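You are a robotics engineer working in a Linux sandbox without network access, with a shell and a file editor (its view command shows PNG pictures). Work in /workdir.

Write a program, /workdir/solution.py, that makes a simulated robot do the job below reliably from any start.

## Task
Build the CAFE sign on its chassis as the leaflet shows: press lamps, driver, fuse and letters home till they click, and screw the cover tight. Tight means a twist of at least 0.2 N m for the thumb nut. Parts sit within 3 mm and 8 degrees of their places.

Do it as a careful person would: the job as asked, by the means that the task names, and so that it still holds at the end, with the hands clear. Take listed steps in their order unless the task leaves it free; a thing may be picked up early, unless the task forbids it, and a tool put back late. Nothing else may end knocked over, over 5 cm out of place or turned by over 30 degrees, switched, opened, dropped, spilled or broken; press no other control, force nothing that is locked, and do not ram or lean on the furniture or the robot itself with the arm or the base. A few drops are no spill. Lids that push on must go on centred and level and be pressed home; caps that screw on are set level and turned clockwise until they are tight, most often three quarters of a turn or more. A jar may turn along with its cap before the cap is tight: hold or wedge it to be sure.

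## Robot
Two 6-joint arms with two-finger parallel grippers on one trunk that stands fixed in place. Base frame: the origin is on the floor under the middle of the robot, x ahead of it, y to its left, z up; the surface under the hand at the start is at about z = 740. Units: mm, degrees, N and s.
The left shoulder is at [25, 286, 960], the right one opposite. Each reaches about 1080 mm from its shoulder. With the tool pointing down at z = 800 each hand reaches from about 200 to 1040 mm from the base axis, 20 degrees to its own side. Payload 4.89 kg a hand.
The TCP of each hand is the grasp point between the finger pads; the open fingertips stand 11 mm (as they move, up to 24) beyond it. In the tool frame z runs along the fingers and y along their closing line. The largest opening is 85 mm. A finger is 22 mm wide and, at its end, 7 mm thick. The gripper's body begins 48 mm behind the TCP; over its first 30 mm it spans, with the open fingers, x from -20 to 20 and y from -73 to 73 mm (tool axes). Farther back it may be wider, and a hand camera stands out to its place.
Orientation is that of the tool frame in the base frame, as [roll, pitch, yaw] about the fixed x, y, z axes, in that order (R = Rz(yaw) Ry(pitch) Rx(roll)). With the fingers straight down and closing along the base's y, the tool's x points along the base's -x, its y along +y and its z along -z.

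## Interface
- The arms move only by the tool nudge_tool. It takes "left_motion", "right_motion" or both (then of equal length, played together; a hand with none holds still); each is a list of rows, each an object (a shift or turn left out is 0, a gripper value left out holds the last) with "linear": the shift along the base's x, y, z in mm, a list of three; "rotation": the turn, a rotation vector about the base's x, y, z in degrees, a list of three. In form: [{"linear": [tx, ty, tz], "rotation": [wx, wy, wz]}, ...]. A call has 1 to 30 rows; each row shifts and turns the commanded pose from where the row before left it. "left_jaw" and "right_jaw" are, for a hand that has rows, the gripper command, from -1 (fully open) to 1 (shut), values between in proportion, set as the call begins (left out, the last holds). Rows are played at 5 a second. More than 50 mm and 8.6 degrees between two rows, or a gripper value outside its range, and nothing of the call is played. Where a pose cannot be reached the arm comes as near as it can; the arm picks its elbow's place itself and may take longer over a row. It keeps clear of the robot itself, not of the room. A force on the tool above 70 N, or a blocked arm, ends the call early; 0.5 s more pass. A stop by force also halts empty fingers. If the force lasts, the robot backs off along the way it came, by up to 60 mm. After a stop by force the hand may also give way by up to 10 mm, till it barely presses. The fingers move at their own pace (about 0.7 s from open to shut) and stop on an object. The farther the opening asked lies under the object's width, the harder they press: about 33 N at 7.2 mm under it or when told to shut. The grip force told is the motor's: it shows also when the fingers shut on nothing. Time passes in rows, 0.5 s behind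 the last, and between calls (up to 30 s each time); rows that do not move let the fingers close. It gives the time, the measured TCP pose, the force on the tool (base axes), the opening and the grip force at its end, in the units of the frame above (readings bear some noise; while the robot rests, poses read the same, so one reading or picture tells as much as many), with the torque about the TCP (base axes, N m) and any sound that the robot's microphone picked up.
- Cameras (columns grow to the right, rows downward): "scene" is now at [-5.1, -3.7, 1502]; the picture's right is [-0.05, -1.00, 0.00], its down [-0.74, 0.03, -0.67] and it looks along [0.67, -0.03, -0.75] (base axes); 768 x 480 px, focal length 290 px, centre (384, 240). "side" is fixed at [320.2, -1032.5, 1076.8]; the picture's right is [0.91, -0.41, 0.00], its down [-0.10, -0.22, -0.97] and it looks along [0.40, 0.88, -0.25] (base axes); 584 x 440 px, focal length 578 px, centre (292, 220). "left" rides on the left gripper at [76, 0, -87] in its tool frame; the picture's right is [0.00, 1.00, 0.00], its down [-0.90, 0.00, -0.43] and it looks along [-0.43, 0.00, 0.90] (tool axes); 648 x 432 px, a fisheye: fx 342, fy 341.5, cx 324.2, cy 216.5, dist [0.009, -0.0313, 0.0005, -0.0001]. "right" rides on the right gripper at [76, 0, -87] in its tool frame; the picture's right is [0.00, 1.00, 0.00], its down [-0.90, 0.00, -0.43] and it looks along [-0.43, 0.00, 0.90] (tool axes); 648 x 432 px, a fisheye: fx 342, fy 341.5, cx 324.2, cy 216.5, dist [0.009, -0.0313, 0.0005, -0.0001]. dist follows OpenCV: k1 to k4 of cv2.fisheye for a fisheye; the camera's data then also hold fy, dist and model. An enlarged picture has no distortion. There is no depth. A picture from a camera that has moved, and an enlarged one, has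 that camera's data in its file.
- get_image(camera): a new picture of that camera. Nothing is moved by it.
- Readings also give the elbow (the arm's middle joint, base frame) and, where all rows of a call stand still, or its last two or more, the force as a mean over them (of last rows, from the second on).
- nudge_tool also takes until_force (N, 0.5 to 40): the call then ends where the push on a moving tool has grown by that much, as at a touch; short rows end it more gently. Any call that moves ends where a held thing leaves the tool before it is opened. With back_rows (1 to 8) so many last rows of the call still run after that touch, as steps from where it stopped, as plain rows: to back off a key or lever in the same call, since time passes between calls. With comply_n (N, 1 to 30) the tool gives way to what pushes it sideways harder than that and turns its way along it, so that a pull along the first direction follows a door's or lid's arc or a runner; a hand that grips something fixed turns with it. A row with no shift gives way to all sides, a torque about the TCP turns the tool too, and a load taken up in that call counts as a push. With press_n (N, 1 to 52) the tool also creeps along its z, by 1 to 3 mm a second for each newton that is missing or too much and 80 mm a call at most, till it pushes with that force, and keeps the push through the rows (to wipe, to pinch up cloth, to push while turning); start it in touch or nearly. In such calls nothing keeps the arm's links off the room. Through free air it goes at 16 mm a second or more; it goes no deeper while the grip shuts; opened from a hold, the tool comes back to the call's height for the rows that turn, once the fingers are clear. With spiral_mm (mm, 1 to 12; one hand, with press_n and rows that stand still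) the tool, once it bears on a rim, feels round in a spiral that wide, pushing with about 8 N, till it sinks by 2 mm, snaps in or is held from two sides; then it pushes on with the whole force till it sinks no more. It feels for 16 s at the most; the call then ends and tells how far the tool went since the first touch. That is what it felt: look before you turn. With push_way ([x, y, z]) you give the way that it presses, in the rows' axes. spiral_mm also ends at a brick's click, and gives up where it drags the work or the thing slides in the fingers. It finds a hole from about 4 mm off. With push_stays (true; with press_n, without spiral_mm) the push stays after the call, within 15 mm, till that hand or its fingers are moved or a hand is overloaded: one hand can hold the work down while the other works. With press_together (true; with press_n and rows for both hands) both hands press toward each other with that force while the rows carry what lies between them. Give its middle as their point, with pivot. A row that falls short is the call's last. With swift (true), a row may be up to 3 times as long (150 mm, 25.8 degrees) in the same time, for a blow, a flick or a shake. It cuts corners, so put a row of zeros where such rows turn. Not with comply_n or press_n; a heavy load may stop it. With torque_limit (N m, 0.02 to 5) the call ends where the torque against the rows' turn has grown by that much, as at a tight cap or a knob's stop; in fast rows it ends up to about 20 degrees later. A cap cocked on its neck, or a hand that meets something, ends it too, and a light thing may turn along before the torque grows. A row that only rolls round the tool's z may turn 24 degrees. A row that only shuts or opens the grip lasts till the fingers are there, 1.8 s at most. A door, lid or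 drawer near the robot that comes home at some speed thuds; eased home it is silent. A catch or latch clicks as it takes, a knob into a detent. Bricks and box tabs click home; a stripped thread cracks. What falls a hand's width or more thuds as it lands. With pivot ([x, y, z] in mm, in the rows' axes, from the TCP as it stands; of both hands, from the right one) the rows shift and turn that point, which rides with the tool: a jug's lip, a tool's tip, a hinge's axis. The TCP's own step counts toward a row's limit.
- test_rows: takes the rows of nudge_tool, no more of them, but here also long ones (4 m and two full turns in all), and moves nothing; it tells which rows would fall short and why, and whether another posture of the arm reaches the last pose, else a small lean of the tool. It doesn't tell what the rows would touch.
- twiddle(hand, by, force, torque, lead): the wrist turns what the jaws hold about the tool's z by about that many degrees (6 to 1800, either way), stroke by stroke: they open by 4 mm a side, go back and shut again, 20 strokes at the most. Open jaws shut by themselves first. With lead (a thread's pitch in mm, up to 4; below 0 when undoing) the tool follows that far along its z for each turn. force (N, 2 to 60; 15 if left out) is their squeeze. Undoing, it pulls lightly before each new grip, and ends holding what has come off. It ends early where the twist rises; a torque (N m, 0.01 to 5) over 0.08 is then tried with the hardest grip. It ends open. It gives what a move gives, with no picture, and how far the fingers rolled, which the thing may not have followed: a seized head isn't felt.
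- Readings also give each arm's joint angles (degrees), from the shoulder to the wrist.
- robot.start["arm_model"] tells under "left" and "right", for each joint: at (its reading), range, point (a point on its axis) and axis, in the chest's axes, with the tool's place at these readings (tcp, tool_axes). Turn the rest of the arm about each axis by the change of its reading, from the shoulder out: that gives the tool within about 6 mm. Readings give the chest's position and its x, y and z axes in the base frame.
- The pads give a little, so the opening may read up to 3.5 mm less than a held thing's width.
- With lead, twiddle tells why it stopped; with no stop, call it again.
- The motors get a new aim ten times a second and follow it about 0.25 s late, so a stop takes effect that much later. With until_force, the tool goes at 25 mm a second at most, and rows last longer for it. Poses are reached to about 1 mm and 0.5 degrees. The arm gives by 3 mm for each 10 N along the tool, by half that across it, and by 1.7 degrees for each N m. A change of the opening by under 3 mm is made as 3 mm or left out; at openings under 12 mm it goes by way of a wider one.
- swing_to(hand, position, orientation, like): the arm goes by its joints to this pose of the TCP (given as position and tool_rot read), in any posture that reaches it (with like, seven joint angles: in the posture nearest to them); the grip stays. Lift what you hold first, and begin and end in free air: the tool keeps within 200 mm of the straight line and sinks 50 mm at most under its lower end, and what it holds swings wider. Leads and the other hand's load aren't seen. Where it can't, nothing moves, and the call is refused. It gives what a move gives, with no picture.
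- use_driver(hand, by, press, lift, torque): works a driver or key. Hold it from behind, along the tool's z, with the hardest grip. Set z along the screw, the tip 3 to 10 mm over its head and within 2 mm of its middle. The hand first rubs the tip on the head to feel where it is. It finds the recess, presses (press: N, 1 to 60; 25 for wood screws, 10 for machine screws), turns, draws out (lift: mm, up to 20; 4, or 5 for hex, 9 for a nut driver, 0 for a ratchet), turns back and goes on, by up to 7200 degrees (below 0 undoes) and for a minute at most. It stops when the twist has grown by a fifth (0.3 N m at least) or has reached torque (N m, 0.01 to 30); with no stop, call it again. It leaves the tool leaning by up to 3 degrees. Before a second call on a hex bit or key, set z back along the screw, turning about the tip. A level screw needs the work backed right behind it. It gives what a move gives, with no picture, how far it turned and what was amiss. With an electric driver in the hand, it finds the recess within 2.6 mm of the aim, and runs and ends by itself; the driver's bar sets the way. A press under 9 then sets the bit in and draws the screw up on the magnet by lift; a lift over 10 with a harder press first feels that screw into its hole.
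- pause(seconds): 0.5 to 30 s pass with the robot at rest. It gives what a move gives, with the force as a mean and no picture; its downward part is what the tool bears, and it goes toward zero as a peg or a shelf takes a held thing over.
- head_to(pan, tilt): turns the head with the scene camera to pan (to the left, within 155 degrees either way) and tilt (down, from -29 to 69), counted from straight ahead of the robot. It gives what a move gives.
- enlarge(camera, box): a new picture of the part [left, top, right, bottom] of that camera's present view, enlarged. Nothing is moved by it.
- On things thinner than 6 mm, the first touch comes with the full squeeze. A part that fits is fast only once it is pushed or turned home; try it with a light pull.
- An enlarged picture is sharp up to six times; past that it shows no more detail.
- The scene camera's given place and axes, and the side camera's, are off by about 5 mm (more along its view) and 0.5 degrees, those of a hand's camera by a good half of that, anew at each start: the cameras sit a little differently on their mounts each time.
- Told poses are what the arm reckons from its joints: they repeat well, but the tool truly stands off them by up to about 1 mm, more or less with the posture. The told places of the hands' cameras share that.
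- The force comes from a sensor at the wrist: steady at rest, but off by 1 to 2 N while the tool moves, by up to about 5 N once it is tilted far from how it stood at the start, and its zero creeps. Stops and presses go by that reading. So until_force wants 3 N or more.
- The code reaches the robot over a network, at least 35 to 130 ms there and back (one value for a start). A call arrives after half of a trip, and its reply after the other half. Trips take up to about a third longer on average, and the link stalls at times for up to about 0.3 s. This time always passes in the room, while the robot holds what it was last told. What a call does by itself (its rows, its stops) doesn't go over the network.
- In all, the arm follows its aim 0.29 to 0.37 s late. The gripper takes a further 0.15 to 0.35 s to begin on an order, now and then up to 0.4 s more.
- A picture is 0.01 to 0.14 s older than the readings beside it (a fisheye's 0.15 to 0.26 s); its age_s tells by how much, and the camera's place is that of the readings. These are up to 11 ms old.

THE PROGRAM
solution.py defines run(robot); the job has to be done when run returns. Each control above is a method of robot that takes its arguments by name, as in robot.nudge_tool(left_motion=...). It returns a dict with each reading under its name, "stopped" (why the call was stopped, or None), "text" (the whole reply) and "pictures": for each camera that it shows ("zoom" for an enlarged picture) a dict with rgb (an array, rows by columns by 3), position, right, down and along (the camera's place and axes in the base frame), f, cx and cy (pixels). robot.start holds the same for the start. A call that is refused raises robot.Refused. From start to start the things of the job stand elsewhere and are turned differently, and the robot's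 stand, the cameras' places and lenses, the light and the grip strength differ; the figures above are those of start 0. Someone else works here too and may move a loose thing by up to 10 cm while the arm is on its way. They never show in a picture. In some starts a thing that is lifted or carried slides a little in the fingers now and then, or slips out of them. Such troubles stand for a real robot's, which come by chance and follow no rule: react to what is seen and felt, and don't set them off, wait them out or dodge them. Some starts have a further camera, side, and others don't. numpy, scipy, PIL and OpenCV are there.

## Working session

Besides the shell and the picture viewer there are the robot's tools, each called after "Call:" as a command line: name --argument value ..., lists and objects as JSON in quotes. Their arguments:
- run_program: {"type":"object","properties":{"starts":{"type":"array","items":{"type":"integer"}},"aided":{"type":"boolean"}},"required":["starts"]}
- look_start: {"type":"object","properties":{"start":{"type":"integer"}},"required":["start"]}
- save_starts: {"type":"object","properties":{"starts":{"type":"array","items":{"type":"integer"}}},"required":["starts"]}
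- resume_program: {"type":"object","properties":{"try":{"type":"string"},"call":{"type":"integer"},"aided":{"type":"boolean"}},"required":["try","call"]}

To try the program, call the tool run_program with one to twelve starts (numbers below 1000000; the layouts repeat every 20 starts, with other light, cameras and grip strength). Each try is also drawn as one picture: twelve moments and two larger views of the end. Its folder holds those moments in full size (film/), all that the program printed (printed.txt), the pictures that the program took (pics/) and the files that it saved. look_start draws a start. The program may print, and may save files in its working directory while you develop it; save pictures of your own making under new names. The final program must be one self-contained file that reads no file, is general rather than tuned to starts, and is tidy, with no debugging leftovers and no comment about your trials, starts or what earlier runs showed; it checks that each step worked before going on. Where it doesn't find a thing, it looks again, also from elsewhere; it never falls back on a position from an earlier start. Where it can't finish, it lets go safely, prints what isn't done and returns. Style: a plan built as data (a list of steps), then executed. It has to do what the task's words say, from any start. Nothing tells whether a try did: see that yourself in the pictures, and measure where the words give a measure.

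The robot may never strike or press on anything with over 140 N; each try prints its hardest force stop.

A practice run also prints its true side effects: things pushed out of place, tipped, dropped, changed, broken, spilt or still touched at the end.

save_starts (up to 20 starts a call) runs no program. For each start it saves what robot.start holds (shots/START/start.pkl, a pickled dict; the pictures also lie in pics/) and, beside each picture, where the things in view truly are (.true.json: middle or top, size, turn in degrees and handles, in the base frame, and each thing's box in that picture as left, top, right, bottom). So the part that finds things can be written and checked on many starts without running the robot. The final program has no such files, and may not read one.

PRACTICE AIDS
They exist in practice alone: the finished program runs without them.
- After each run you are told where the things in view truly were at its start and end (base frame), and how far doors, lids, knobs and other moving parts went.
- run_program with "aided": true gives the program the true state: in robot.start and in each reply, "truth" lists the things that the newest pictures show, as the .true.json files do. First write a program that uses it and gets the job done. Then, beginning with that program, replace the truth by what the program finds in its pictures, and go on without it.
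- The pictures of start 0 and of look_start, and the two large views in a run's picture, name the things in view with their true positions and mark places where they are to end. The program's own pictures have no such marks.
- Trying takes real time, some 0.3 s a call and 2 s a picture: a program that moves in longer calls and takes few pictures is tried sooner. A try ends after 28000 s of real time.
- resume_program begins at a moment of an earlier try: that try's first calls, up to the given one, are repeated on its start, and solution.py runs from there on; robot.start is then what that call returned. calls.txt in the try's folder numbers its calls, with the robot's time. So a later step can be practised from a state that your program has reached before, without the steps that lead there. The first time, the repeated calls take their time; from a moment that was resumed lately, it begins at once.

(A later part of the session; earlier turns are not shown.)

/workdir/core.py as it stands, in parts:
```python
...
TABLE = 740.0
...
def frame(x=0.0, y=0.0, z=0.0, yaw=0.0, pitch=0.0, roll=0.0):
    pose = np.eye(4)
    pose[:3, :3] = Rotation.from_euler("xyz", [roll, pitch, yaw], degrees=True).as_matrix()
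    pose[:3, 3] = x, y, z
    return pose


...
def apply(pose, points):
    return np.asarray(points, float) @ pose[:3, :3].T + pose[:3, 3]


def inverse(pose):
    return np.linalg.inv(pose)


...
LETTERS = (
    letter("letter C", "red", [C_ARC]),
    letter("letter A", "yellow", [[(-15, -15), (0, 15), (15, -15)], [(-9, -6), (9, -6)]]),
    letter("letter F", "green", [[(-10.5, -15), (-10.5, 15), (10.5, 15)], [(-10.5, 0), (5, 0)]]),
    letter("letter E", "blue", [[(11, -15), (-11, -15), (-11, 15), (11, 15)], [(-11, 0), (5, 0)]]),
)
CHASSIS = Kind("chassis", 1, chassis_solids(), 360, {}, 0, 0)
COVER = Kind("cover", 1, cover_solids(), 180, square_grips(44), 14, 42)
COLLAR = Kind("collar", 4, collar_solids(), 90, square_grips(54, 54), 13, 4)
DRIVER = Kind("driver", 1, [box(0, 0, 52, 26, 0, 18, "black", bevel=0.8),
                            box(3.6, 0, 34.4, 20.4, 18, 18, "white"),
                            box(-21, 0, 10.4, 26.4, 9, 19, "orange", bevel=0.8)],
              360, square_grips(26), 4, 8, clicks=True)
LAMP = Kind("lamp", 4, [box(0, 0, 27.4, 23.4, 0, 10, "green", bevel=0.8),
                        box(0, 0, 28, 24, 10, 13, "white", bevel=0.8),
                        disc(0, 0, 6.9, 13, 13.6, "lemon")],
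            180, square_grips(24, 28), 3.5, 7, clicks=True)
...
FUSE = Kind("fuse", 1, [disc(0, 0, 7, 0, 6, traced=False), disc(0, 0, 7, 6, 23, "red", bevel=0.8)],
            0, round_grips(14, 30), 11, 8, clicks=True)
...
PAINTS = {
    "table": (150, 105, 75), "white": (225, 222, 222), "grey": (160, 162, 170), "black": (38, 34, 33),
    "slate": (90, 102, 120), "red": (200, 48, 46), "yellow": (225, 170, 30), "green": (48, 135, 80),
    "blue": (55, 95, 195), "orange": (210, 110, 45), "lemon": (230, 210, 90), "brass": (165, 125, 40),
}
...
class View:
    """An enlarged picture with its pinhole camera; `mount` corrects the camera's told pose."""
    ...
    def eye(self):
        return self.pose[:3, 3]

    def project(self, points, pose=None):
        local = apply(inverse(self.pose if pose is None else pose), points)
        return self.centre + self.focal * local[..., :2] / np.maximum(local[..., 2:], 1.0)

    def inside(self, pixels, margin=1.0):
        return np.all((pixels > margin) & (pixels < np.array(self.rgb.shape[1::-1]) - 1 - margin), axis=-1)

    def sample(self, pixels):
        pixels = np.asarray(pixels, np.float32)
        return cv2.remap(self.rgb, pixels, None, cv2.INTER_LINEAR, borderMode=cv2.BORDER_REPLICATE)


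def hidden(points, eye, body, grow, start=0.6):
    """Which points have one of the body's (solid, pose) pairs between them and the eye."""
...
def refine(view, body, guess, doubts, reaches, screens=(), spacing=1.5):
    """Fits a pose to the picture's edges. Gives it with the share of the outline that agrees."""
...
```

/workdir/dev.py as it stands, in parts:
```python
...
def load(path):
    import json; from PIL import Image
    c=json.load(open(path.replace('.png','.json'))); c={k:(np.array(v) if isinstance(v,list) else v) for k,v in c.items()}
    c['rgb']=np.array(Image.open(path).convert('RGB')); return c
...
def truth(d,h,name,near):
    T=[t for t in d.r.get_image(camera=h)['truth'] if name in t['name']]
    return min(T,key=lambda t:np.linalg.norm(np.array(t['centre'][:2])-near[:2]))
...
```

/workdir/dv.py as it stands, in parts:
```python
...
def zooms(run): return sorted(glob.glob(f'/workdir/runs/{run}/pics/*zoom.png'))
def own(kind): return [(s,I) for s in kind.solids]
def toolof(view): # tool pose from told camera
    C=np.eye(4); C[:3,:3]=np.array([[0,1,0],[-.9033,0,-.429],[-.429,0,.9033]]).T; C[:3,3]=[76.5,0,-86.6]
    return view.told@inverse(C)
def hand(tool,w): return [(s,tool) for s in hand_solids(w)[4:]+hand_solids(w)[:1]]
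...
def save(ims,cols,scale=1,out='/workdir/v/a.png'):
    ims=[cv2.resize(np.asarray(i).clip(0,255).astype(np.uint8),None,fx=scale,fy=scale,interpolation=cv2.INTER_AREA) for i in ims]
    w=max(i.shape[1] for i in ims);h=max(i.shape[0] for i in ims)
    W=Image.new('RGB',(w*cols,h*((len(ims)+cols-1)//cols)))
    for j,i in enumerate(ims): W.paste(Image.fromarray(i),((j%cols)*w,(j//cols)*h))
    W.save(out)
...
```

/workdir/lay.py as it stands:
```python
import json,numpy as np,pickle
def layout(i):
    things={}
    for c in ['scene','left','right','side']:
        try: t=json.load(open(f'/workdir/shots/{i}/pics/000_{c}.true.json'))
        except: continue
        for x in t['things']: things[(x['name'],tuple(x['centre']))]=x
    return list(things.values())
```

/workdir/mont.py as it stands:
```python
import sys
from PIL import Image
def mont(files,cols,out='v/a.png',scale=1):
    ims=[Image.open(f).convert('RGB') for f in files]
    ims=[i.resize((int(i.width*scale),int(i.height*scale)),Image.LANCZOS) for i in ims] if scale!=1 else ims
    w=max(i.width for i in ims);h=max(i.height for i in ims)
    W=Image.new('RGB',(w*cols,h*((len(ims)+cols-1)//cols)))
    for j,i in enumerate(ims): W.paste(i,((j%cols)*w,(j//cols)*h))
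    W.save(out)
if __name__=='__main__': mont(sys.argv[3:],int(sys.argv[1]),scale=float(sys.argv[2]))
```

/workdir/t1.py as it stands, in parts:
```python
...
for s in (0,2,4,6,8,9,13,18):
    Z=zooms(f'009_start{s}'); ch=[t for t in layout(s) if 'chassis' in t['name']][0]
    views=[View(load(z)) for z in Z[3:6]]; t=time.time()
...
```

```bash
cd /workdir; cat > t2.py <<'E'
from dv import *
import json
np.set_printoptions(suppress=True,linewidth=150,precision=2)
KIND={'sign chassis':CHASSIS,'driver cover':COVER,'letter collar':COLLAR,'lamp module':LAMP,'lamp driver':DRIVER,'fuse cartridge':FUSE}
def things(run):
    T=json.load(open(f'runs/{run}/truth.json')); out=[];k=0
    s=int(run.split('start')[1])%20
    for t in layout(s):
        if t['name']=='letter face': kind=None
        else: kind=KIND[t['name']]
        out.append((kind,frame(*t['centre'][:2],TABLE,t['yaw'])))
    return out
names=list(PAINTS)
def labels(view,items):
    L=np.zeros(view.rgb.shape[:2],np.uint8)
    for kind,pose in items:
        for s in kind.solids:
            if s.colour is None: continue
            p=apply(pose,s.corners)
            if apply(inverse(view.pose),p)[:,2].min()<30: continue
            u=view.project(p)
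            cv2.fillConvexPoly(L,cv2.convexHull(np.round(u).astype(np.int32)),100+names.index(s.colour))
            cv2.fillConvexPoly(L,np.round(u[len(u)//2:]).astype(np.int32),names.index(s.colour))
    return L
def feat(rgb,tab):
    x=np.log(rgb*(np.array([160,110,78])/tab)+10)
    return np.stack([x.mean(-1),x[...,0]-x[...,1],x[...,2]-x[...,1]],-1)
import matplotlib; matplotlib.use('Agg'); import matplotlib.pyplot as plt
fig,ax=plt.subplots(2,2,figsize=(16,14))
for s in (0,2,4,6,8,9,13,18):
    run=f'009_start{s}'; Z=zooms(run); it=things(run)
    for j,z in enumerate(Z[:6]):
        v=View(load(z))
        its=[]
        for kind,pose in it:
            if kind is None:
                u=v.project(apply(pose,[[22,22,18],[-22,22,18],[22,-22,18],[-22,-22,18]]))
                if not v.inside(u).all(): continue
                c=np.median(v.sample(u[None])[0],0); kind=min(LETTERS,key=lambda k:np.linalg.norm(c/c.sum()-np.array(PAINTS[k.solids[0].colour])/sum(PAINTS[k.solids[0].colour])))
            b=own(kind)
            try: p,q=refine(v,b,pose,[10,10,.01,3,.001,.001],(10,5,3,2) if j<3 else (5,3,1.5),hand(toolof(v),85) if j>2 else ())
            except Exception as e: continue
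            if q>.5 and not (j>2 and hidden(apply(p,kind.solids[0].corners),v.eye,hand(toolof(v),85),8).any()): its.append((kind,p))
        L=labels(v,its)
        g=np.array([[x,y,740] for x in range(600,900,10) for y in range(-500,500,10)]); u=v.project(g); ok=v.inside(u)
        if j>2: ok&=~hidden(g.astype(float),v.eye,hand(toolof(v),85),10)
        cols=v.sample(u[ok][None])[0]; tb=cols[(cols[:,0]>1.2*cols[:,1])&(cols[:,1]>1.15*cols[:,2])]
        tab=np.median(tb,0); print(s,j,tab,len(its),len(tb))
        F=feat(cv2.GaussianBlur(v.rgb,(0,0),.7),tab); a=ax[int(j>2)]
        f=feat(tb,tab)[::10]; a[0].scatter(f[:,1],f[:,2],s=2,c='brown'); a[1].scatter(f[:,1],f[:,0],s=2,c='brown')
        for l in np.unique(L)[1:]:
            m=cv2.erode((L==l).astype(np.uint8),np.ones((3,3)))>0; f=F[m]
            if len(f)==0: continue
            f=f[np.random.randint(len(f),size=25)]; c=np.array(PAINTS[names[l%100]])/255
            if names[l%100]=='white': c=np.array([1,.6,1])
            a[0].scatter(f[:,1],f[:,2],s=6,color=c,marker='o' if l<100 else 'x',linewidths=.5); a[1].scatter(f[:,1],f[:,0],s=6,color=c,marker='o' if l<100 else 'x',linewidths=.5)
for a in ax.ravel(): a.grid()
plt.tight_layout(); plt.savefig('v/a.png',dpi=90)
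E
python t2.py
```

```text
Traceback (most recent call last):
  File "/workdir/t2.py", line 28, in <module>
    import matplotlib; matplotlib.use('Agg'); import matplotlib.pyplot as plt
    ^^^^^^^^^^^^^^^^^
ModuleNotFoundError: No module named 'matplotlib'
```

```bash
cd /workdir; python - <<'E'
s=open('t2.py').read()
s=s.replace("import matplotlib; matplotlib.use('Agg'); import matplotlib.pyplot as plt\nfig,ax=plt.subplots(2,2,figsize=(16,14))","""
class A:
    def __init__(s,xr,yr):
        s.im=np.full((700,750,3),255,np.uint8); s.xr,s.yr=xr,yr
        for x in np.arange(-3,7,.5):
            u=s.uv(x,x); cv2.line(s.im,(u[0],0),(u[0],700),(220,220,220)); cv2.line(s.im,(0,u[1]),(750,u[1]),(220,220,220))
            cv2.putText(s.im,str(x),(u[0],695),0,.4,(0,0,0)); cv2.putText(s.im,str(x),(0,u[1]),0,.4,(0,0,0))
    def uv(s,x,y): return int((x-s.xr[0])/(s.xr[1]-s.xr[0])*750),int(700-(y-s.yr[0])/(s.yr[1]-s.yr[0])*700)
    def scatter(s,X,Y,s_=0,color=(.6,.4,.3),marker='o',**k):
        for x,y in zip(X,Y): cv2.circle(s.im,s.uv(x,y),1 if marker=='o' else 3,[int(255*c) for c in color],1)
ax=[[A((-1.5,1.8),(-2,1.2)),A((-1.5,1.8),(2.5,6))] for i in range(2)]
DATA={}
""").replace("s=2,c='brown'","").replace("s=6,","").replace("f=f[np.random","DATA.setdefault((j>2,names[l%100],l>=100),[]).append(f[np.random.randint(len(f),size=50)]); f=f[np.random")
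s=s[:s.index('for a in ax.ravel()')]+"""
save([a.im for r in ax for a in r],2)
for k in sorted(DATA): d=np.vstack(DATA[k]); print(k,len(d),np.median(d,0),d.std(0))
"""
open('t2.py','w').write(s)
E
python t2.py
```

```text
0 0 [162.61 119.56  87.69] 5 767
0 1 [151.88 111.12  81.55] 10 1440
0 2 [150.69 109.78  80.  ] 6 809
0 3 [147.71 106.38  79.66] 3 410
0 4 [136.84  97.88  73.59] 5 786
0 5 [137.1   97.23  73.04] 2 400
2 0 [175.24 128.67  90.42] 3 782
2 1 [163.42 118.95  83.93] 11 1504
2 2 [161.36 117.6   82.61] 5 850
2 3 [159.46 114.49  83.28] 5 389
2 4 [165.94 118.96  86.15] 7 879
2 5 [145.44 103.62  74.72] 3 395
4 0 [132.8   94.25  66.07] 1 696
4 1 [126.21  88.81  61.67] 3 1553
4 2 [126.66  89.    61.11] 2 1037
4 3 [157.06 111.79  81.51] 4 377
4 4 [164.53 117.12  84.41] 6 941
4 5 [151.91 107.79  78.54] 3 412
6 0 [200.91 146.29 106.76] 5 739
6 1 [177.27 126.89  91.88] 8 1689
6 2 [172.94 122.66  87.73] 4 1053
6 3 [137.19  98.31  70.78] 3 612
6 4 [175.81 125.41  87.91] 5 1255
6 5 [141.67 101.23  71.77] 3 596
8 0 [162.98 117.62  82.74] 3 806
8 1 [152.2  109.28  77.06] 11 1522
8 2 [150.44 107.45  75.73] 9 886
8 3 [102.06  71.03  50.24] 2 409
8 4 [105.67  73.5   51.93] 4 880
8 5 [107.94  74.85  52.15] 4 403
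9 0 [180.4  133.47  97.27] 9 718
9 1 [161.09 116.56  83.97] 14 1737
9 2 [162.64 117.38  84.  ] 2 1102
9 3 [113.25  85.12  63.  ] 4 603
9 4 [139.28 104.85  76.1 ] 6 1209
9 5 [126.67  95.55  70.92] 3 594
13 0 [161.62 123.38  91.9 ] 9 710
13 1 [150.83 114.03  84.86] 8 1535
13 2 [149.03 111.82  82.77] 6 1031
13 3 [nan nan nan] 0 0
13 4 [nan nan nan] 2 0
numpy/_core/fromnumeric.py:3860: RuntimeWarning: Mean of empty slice.
  return _methods._mean(a, axis=axis, dtype=dtype,
numpy/_core/_methods.py:136: RuntimeWarning: invalid value encountered in divide
  ret = um.true_divide(
Traceback (most recent call last):
  File "/workdir/t2.py", line 67, in <module>
    a[0].scatter(f[:,1],f[:,2],color=c,marker='o' if l<100 else 'x',linewidths=.5); a[1].scatter(f[:,1],f[:,0],color=c,marker='o' if l<100 else 'x',linewidths=.5)
    ~~~~~~~~~~~~^^^^^^^^^^^^^^^^^^^^^^^^^^^^^^^^^^^^^^^^^^^^^^^^^^^^^^^^^^^^^^^^^^
  File "/workdir/t2.py", line 37, in scatter
    for x,y in zip(X,Y): cv2.circle(s.im,s.uv(x,y),1 if marker=='o' else 3,[int(255*c) for c in color],1)
                                         ~~~~^^^^^
  File "/workdir/t2.py", line 35, in uv
    def uv(s,x,y): return int((x-s.xr[0])/(s.xr[1]-s.xr[0])*750),int(700-(y-s.yr[0])/(s.yr[1]-s.yr[0])*700)
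                          ~~~^^^^^^^^^^^^^^^^^^^^^^^^^^^^^^^^^^^
ValueError: cannot convert float NaN to integer
```

View /workdir/v/a.png

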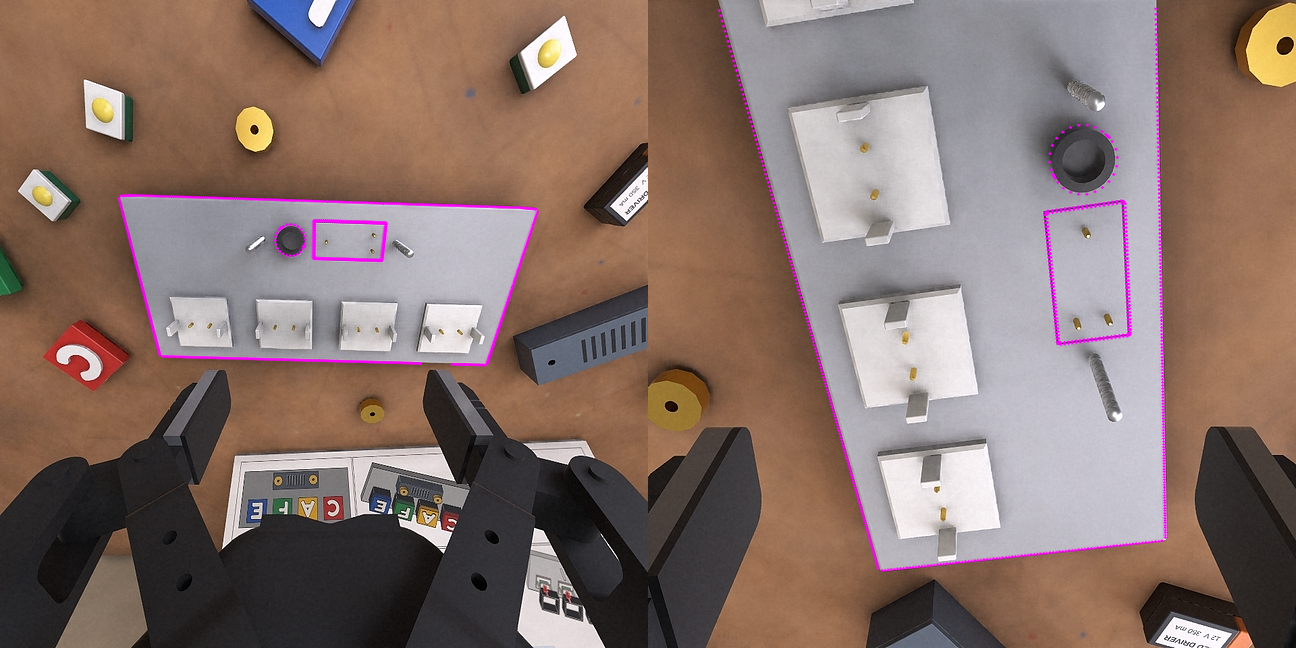

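```bash
cd /workdir; python mont.py 4 0.55 $(for s in 0 2 4 6 8 9 13 18; do ls runs/009_start$s/pics/*zoom.png | sed -n 5p; done)
```

```text
(no output)
```

View /workdir/v/a.png

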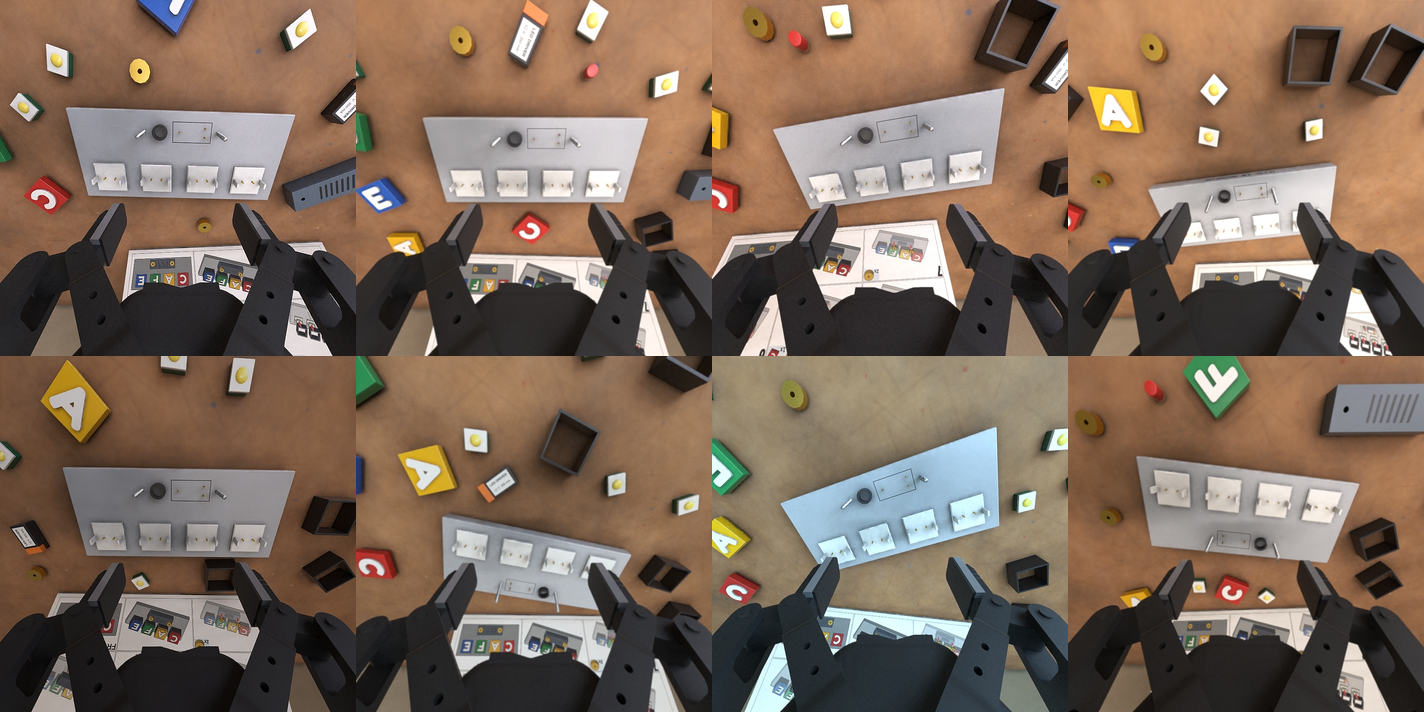

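```bash
cd /workdir; sed -i 's/tb=cols\[(cols.*$/r=np.log(cols[:,0]\/cols[:,2]); tb=cols[np.abs(r-np.percentile(r,75))<.12]/' t2.py; python t2.py | tail -42
```

```text
18 2 [142.42 100.88  69.63] 3 738
18 3 [154.36 108.98  77.83] 3 364
18 4 [141.77  99.73  69.87] 2 840
18 5 [141.    98.69  69.86] 2 383
(False, 'black', np.False_) 1050 [ 4.19  0.11 -0.01] [0.27 0.09 0.08]
(False, 'black', np.True_) 1000 [ 3.69  0.23 -0.1 ] [0.4  0.09 0.09]
(False, 'blue', np.False_) 150 [ 4.68 -0.46  0.57] [0.05 0.14 0.07]
(False, 'blue', np.True_) 150 [ 4.39 -0.28  0.59] [0.14 0.16 0.11]
(False, 'green', np.False_) 300 [ 4.59 -0.74 -0.47] [0.22 0.25 0.45]
(False, 'green', np.True_) 850 [ 4.1  -0.3  -0.31] [0.17 0.2  0.25]
(False, 'grey', np.False_) 500 [5.29 0.06 0.  ] [0.08 0.03 0.03]
(False, 'grey', np.True_) 500 [4.9  0.09 0.  ] [0.28 0.07 0.07]
(False, 'lemon', np.False_) 800 [ 5.3   0.1  -0.56] [0.09 0.03 0.14]
(False, 'orange', np.False_) 350 [ 4.93  0.58 -0.64] [0.05 0.05 0.1 ]
(False, 'orange', np.True_) 350 [ 4.58  0.51 -0.41] [0.48 0.26 0.28]
(False, 'red', np.False_) 400 [ 4.56  1.16 -0.12] [0.06 0.1  0.03]
(False, 'red', np.True_) 400 [ 4.13  1.21 -0.21] [0.16 0.16 0.05]
(False, 'slate', np.False_) 550 [ 4.84 -0.02  0.08] [0.13 0.06 0.06]
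(False, 'slate', np.True_) 550 [4.39 0.04 0.07] [0.24 0.07 0.07]
(False, 'white', np.False_) 1050 [ 5.49  0.06 -0.03] [0.22 0.2  0.15]
(False, 'white', np.True_) 700 [ 5.29  0.07 -0.04] [0.3  0.31 0.04]
(False, 'yellow', np.False_) 550 [ 4.9   0.29 -1.1 ] [0.29 0.35 0.52]
(False, 'yellow', np.True_) 550 [ 4.42  0.37 -1.07] [0.25 0.3  0.56]
(True, 'black', np.False_) 750 [ 4.52  0.09 -0.02] [0.4  0.07 0.06]
(True, 'black', np.True_) 700 [ 3.61  0.3  -0.22] [0.32 0.06 0.07]
(True, 'blue', np.False_) 100 [ 4.76 -0.44  0.55] [0.13 0.12 0.07]
(True, 'blue', np.True_) 100 [ 4.25 -0.03  0.35] [0.22 0.12 0.14]
(True, 'green', np.False_) 50 [ 4.64 -0.85 -0.52] [0.08 0.19 0.04]
(True, 'green', np.True_) 1050 [ 3.93 -0.03 -0.34] [0.22 0.17 0.06]
(True, 'grey', np.False_) 50 [ 5.16  0.05 -0.  ] [0.08 0.01 0.02]
(True, 'grey', np.True_) 50 [ 5.18  0.05 -0.02] [0.24 0.02 0.02]
(True, 'lemon', np.False_) 1050 [ 5.32  0.13 -0.63] [0.14 0.04 0.18]
(True, 'orange', np.False_) 250 [ 4.97  0.54 -0.53] [0.11 0.07 0.11]
(True, 'orange', np.True_) 350 [ 4.57  0.21 -0.08] [0.48 0.21 0.19]
(True, 'red', np.False_) 400 [ 4.71  1.05 -0.1 ] [0.16 0.2  0.05]
(True, 'red', np.True_) 400 [ 4.1   0.97 -0.27] [0.17 0.19 0.05]
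(True, 'slate', np.False_) 100 [ 4.85 -0.01  0.06] [0.12 0.02 0.02]
(True, 'slate', np.True_) 150 [ 4.13  0.14 -0.05] [0.23 0.06 0.06]
(True, 'white', np.False_) 1050 [ 5.56  0.06 -0.04] [0.1  0.03 0.03]
(True, 'white', np.True_) 650 [ 4.75  0.13 -0.13] [0.22 0.14 0.07]
(True, 'yellow', np.False_) 200 [ 4.91  0.28 -1.4 ] [0.08 0.03 0.19]
(True, 'yellow', np.True_) 200 [ 4.49  0.36 -1.22] [0.1  0.02 0.2 ]/workdir/t2.py:58: RuntimeWarning: divide by zero encountered in divide
  cols=v.sample(u[ok][None])[0]; r=np.log(cols[:,0]/cols[:,2]); tb=cols[np.abs(r-np.percentile(r,75))<.12]
```

View /workdir/v/a.png

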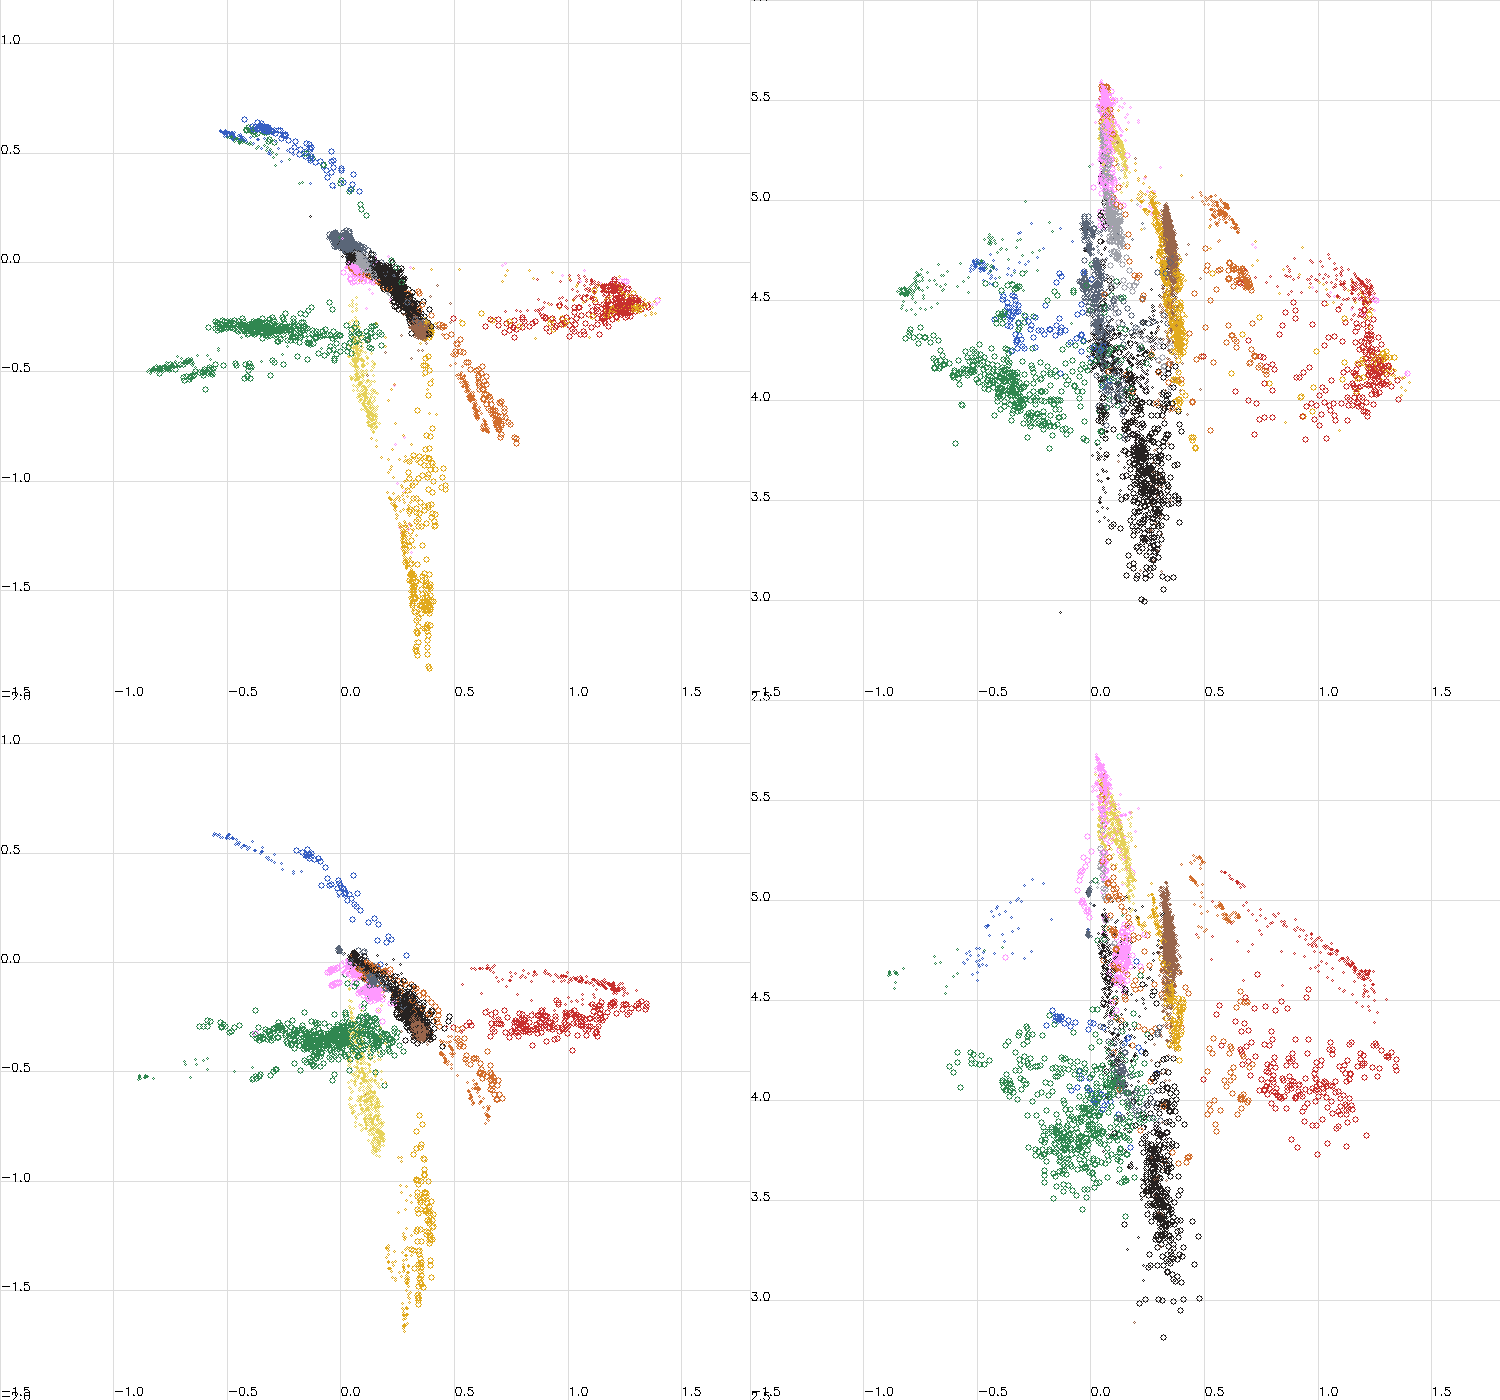

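```bash
cd /workdir; python - <<'E'
import numpy as np
P=dict(table=[(5.1,.33,-.31),(4.25,.38,-.34)],white=[(5.75,.05,-.03),(5.3,.06,-.03),(4.9,.12,-.1)],grey=[(5.35,.05,0),(4.9,.08,0),(4.5,.14,-.05)],
black=[(4.6,.06,0),(4.1,.1,-.01),(3.6,.25,-.15),(2.9,.3,-.25)],slate=[(5.1,0,.05),(4.6,-.02,.1),(4.1,.12,-.03)],red=[(5.1,.6,-.03),(4.55,1.25,-.12),(4.1,1.25,-.22),(4,.75,-.3)],
yellow=[(5.3,.2,-.7),(4.9,.3,-1.45),(4.4,.37,-1.6),(4.4,.37,-.9)],green=[(5,-.35,-.25),(4.55,-.85,-.5),(4.1,-.5,-.33),(3.8,0.0,-.35)],blue=[(5.1,-.2,.35),(4.68,-.5,.58),(4.35,-.25,.58),(4.2,.05,.25)],
orange=[(5.2,.47,-.42),(4.9,.6,-.7),(4.55,.7,-.75)],lemon=[(5.5,.07,-.3),(5.15,.16,-.85)])
for k,v in P.items():
    o=[]
    for l,a,b in v:
        g=l-(a+b)/3; o.append(tuple(int(round(x)) for x in np.exp([g+a,g,g+b])-10))
    print(f'    "{k}": {o},')
from dv import *
def feat(rgb,tab):
    x=np.log(rgb*(np.array([160,110,78])/tab)+10)
    return np.stack([x.mean(-1),x[...,0]-x[...,1],x[...,2]-x[...,1]],-1)
Z=zooms('009_start0')
for j,tab in ((1,[151.88,111.12,81.55]),(3,[147.7,106.4,79.7]),(4,[136.8,97.9,73.6]),(5,[137.1,97.2,73])):
    v=View(load(Z[j]))
    for n in ([628.5,-171],[884,-71.4]):
        d=v.eye[:2]-n; d/=np.linalg.norm(d)
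        u=v.project(np.array([[n[0],n[1]+7,756],[*(n+12*d),750]])); c=v.sample(u[None])[0]; print(j,np.round(c*[160,110,78]/tab),np.round(feat(c,np.array(tab)),2).tolist())
E
```

```text
    "table": [(217, 153, 110), (91, 59, 39)],
    "white": [(318, 302, 293), (201, 188, 182), (140, 123, 111)],
    "grey": [(208, 197, 197), (132, 121, 121), (90, 77, 73)],
    "black": [(94, 88, 88), (55, 49, 48), (35, 25, 20), (14, 8, 4)],
    "slate": [(151, 151, 160), (85, 87, 97), (56, 49, 47)],
    "red": [(237, 126, 122), (217, 55, 48), (139, 33, 24), (89, 37, 25)],
    "yellow": [(279, 227, 108), (256, 187, 36), (168, 113, 15), (131, 87, 30)],
    "green": [(118, 171, 131), (53, 138, 80), (38, 70, 47), (40, 40, 25)],
    "blue": [(118, 146, 211), (54, 95, 177), (44, 59, 114), (53, 50, 67)],
    "orange": [(275, 168, 107), (243, 129, 59), (184, 86, 35)],
    "lemon": [(273, 254, 186), (245, 207, 83)],
1 [[ 46.  27.   1.]
 [129.  72.  18.]] [[3.33, 0.42, -1.25], [4.23, 0.53, -1.06]]
1 [[ 93.  62.  19.]
 [115.  65.  21.]] [[4.1, 0.36, -0.91], [4.19, 0.51, -0.89]]
3 [[145. 105.  41.]
 [121.  68.  16.]] [[4.58, 0.3, -0.81], [4.16, 0.53, -1.09]]
3 [[172. 130.  51.]
 [120.  67.  18.]] [[4.75, 0.26, -0.83], [4.18, 0.53, -0.99]]
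4 [[292. 238. 113.]
 [290. 261. 142.]] [[5.34, 0.2, -0.7], [5.44, 0.1, -0.57]]
4 [[180. 134.  52.]
 [129.  72.  14.]] [[4.78, 0.28, -0.84], [4.18, 0.53, -1.21]]
5 [[283. 226.  98.]
 [116.  67.  18.]] [[5.28, 0.22, -0.78], [4.17, 0.49, -1.02]]
5 [[183. 139.  57.]
 [140.  80.  19.]] [[4.82, 0.26, -0.81], [4.3, 0.51, -1.12]]
```

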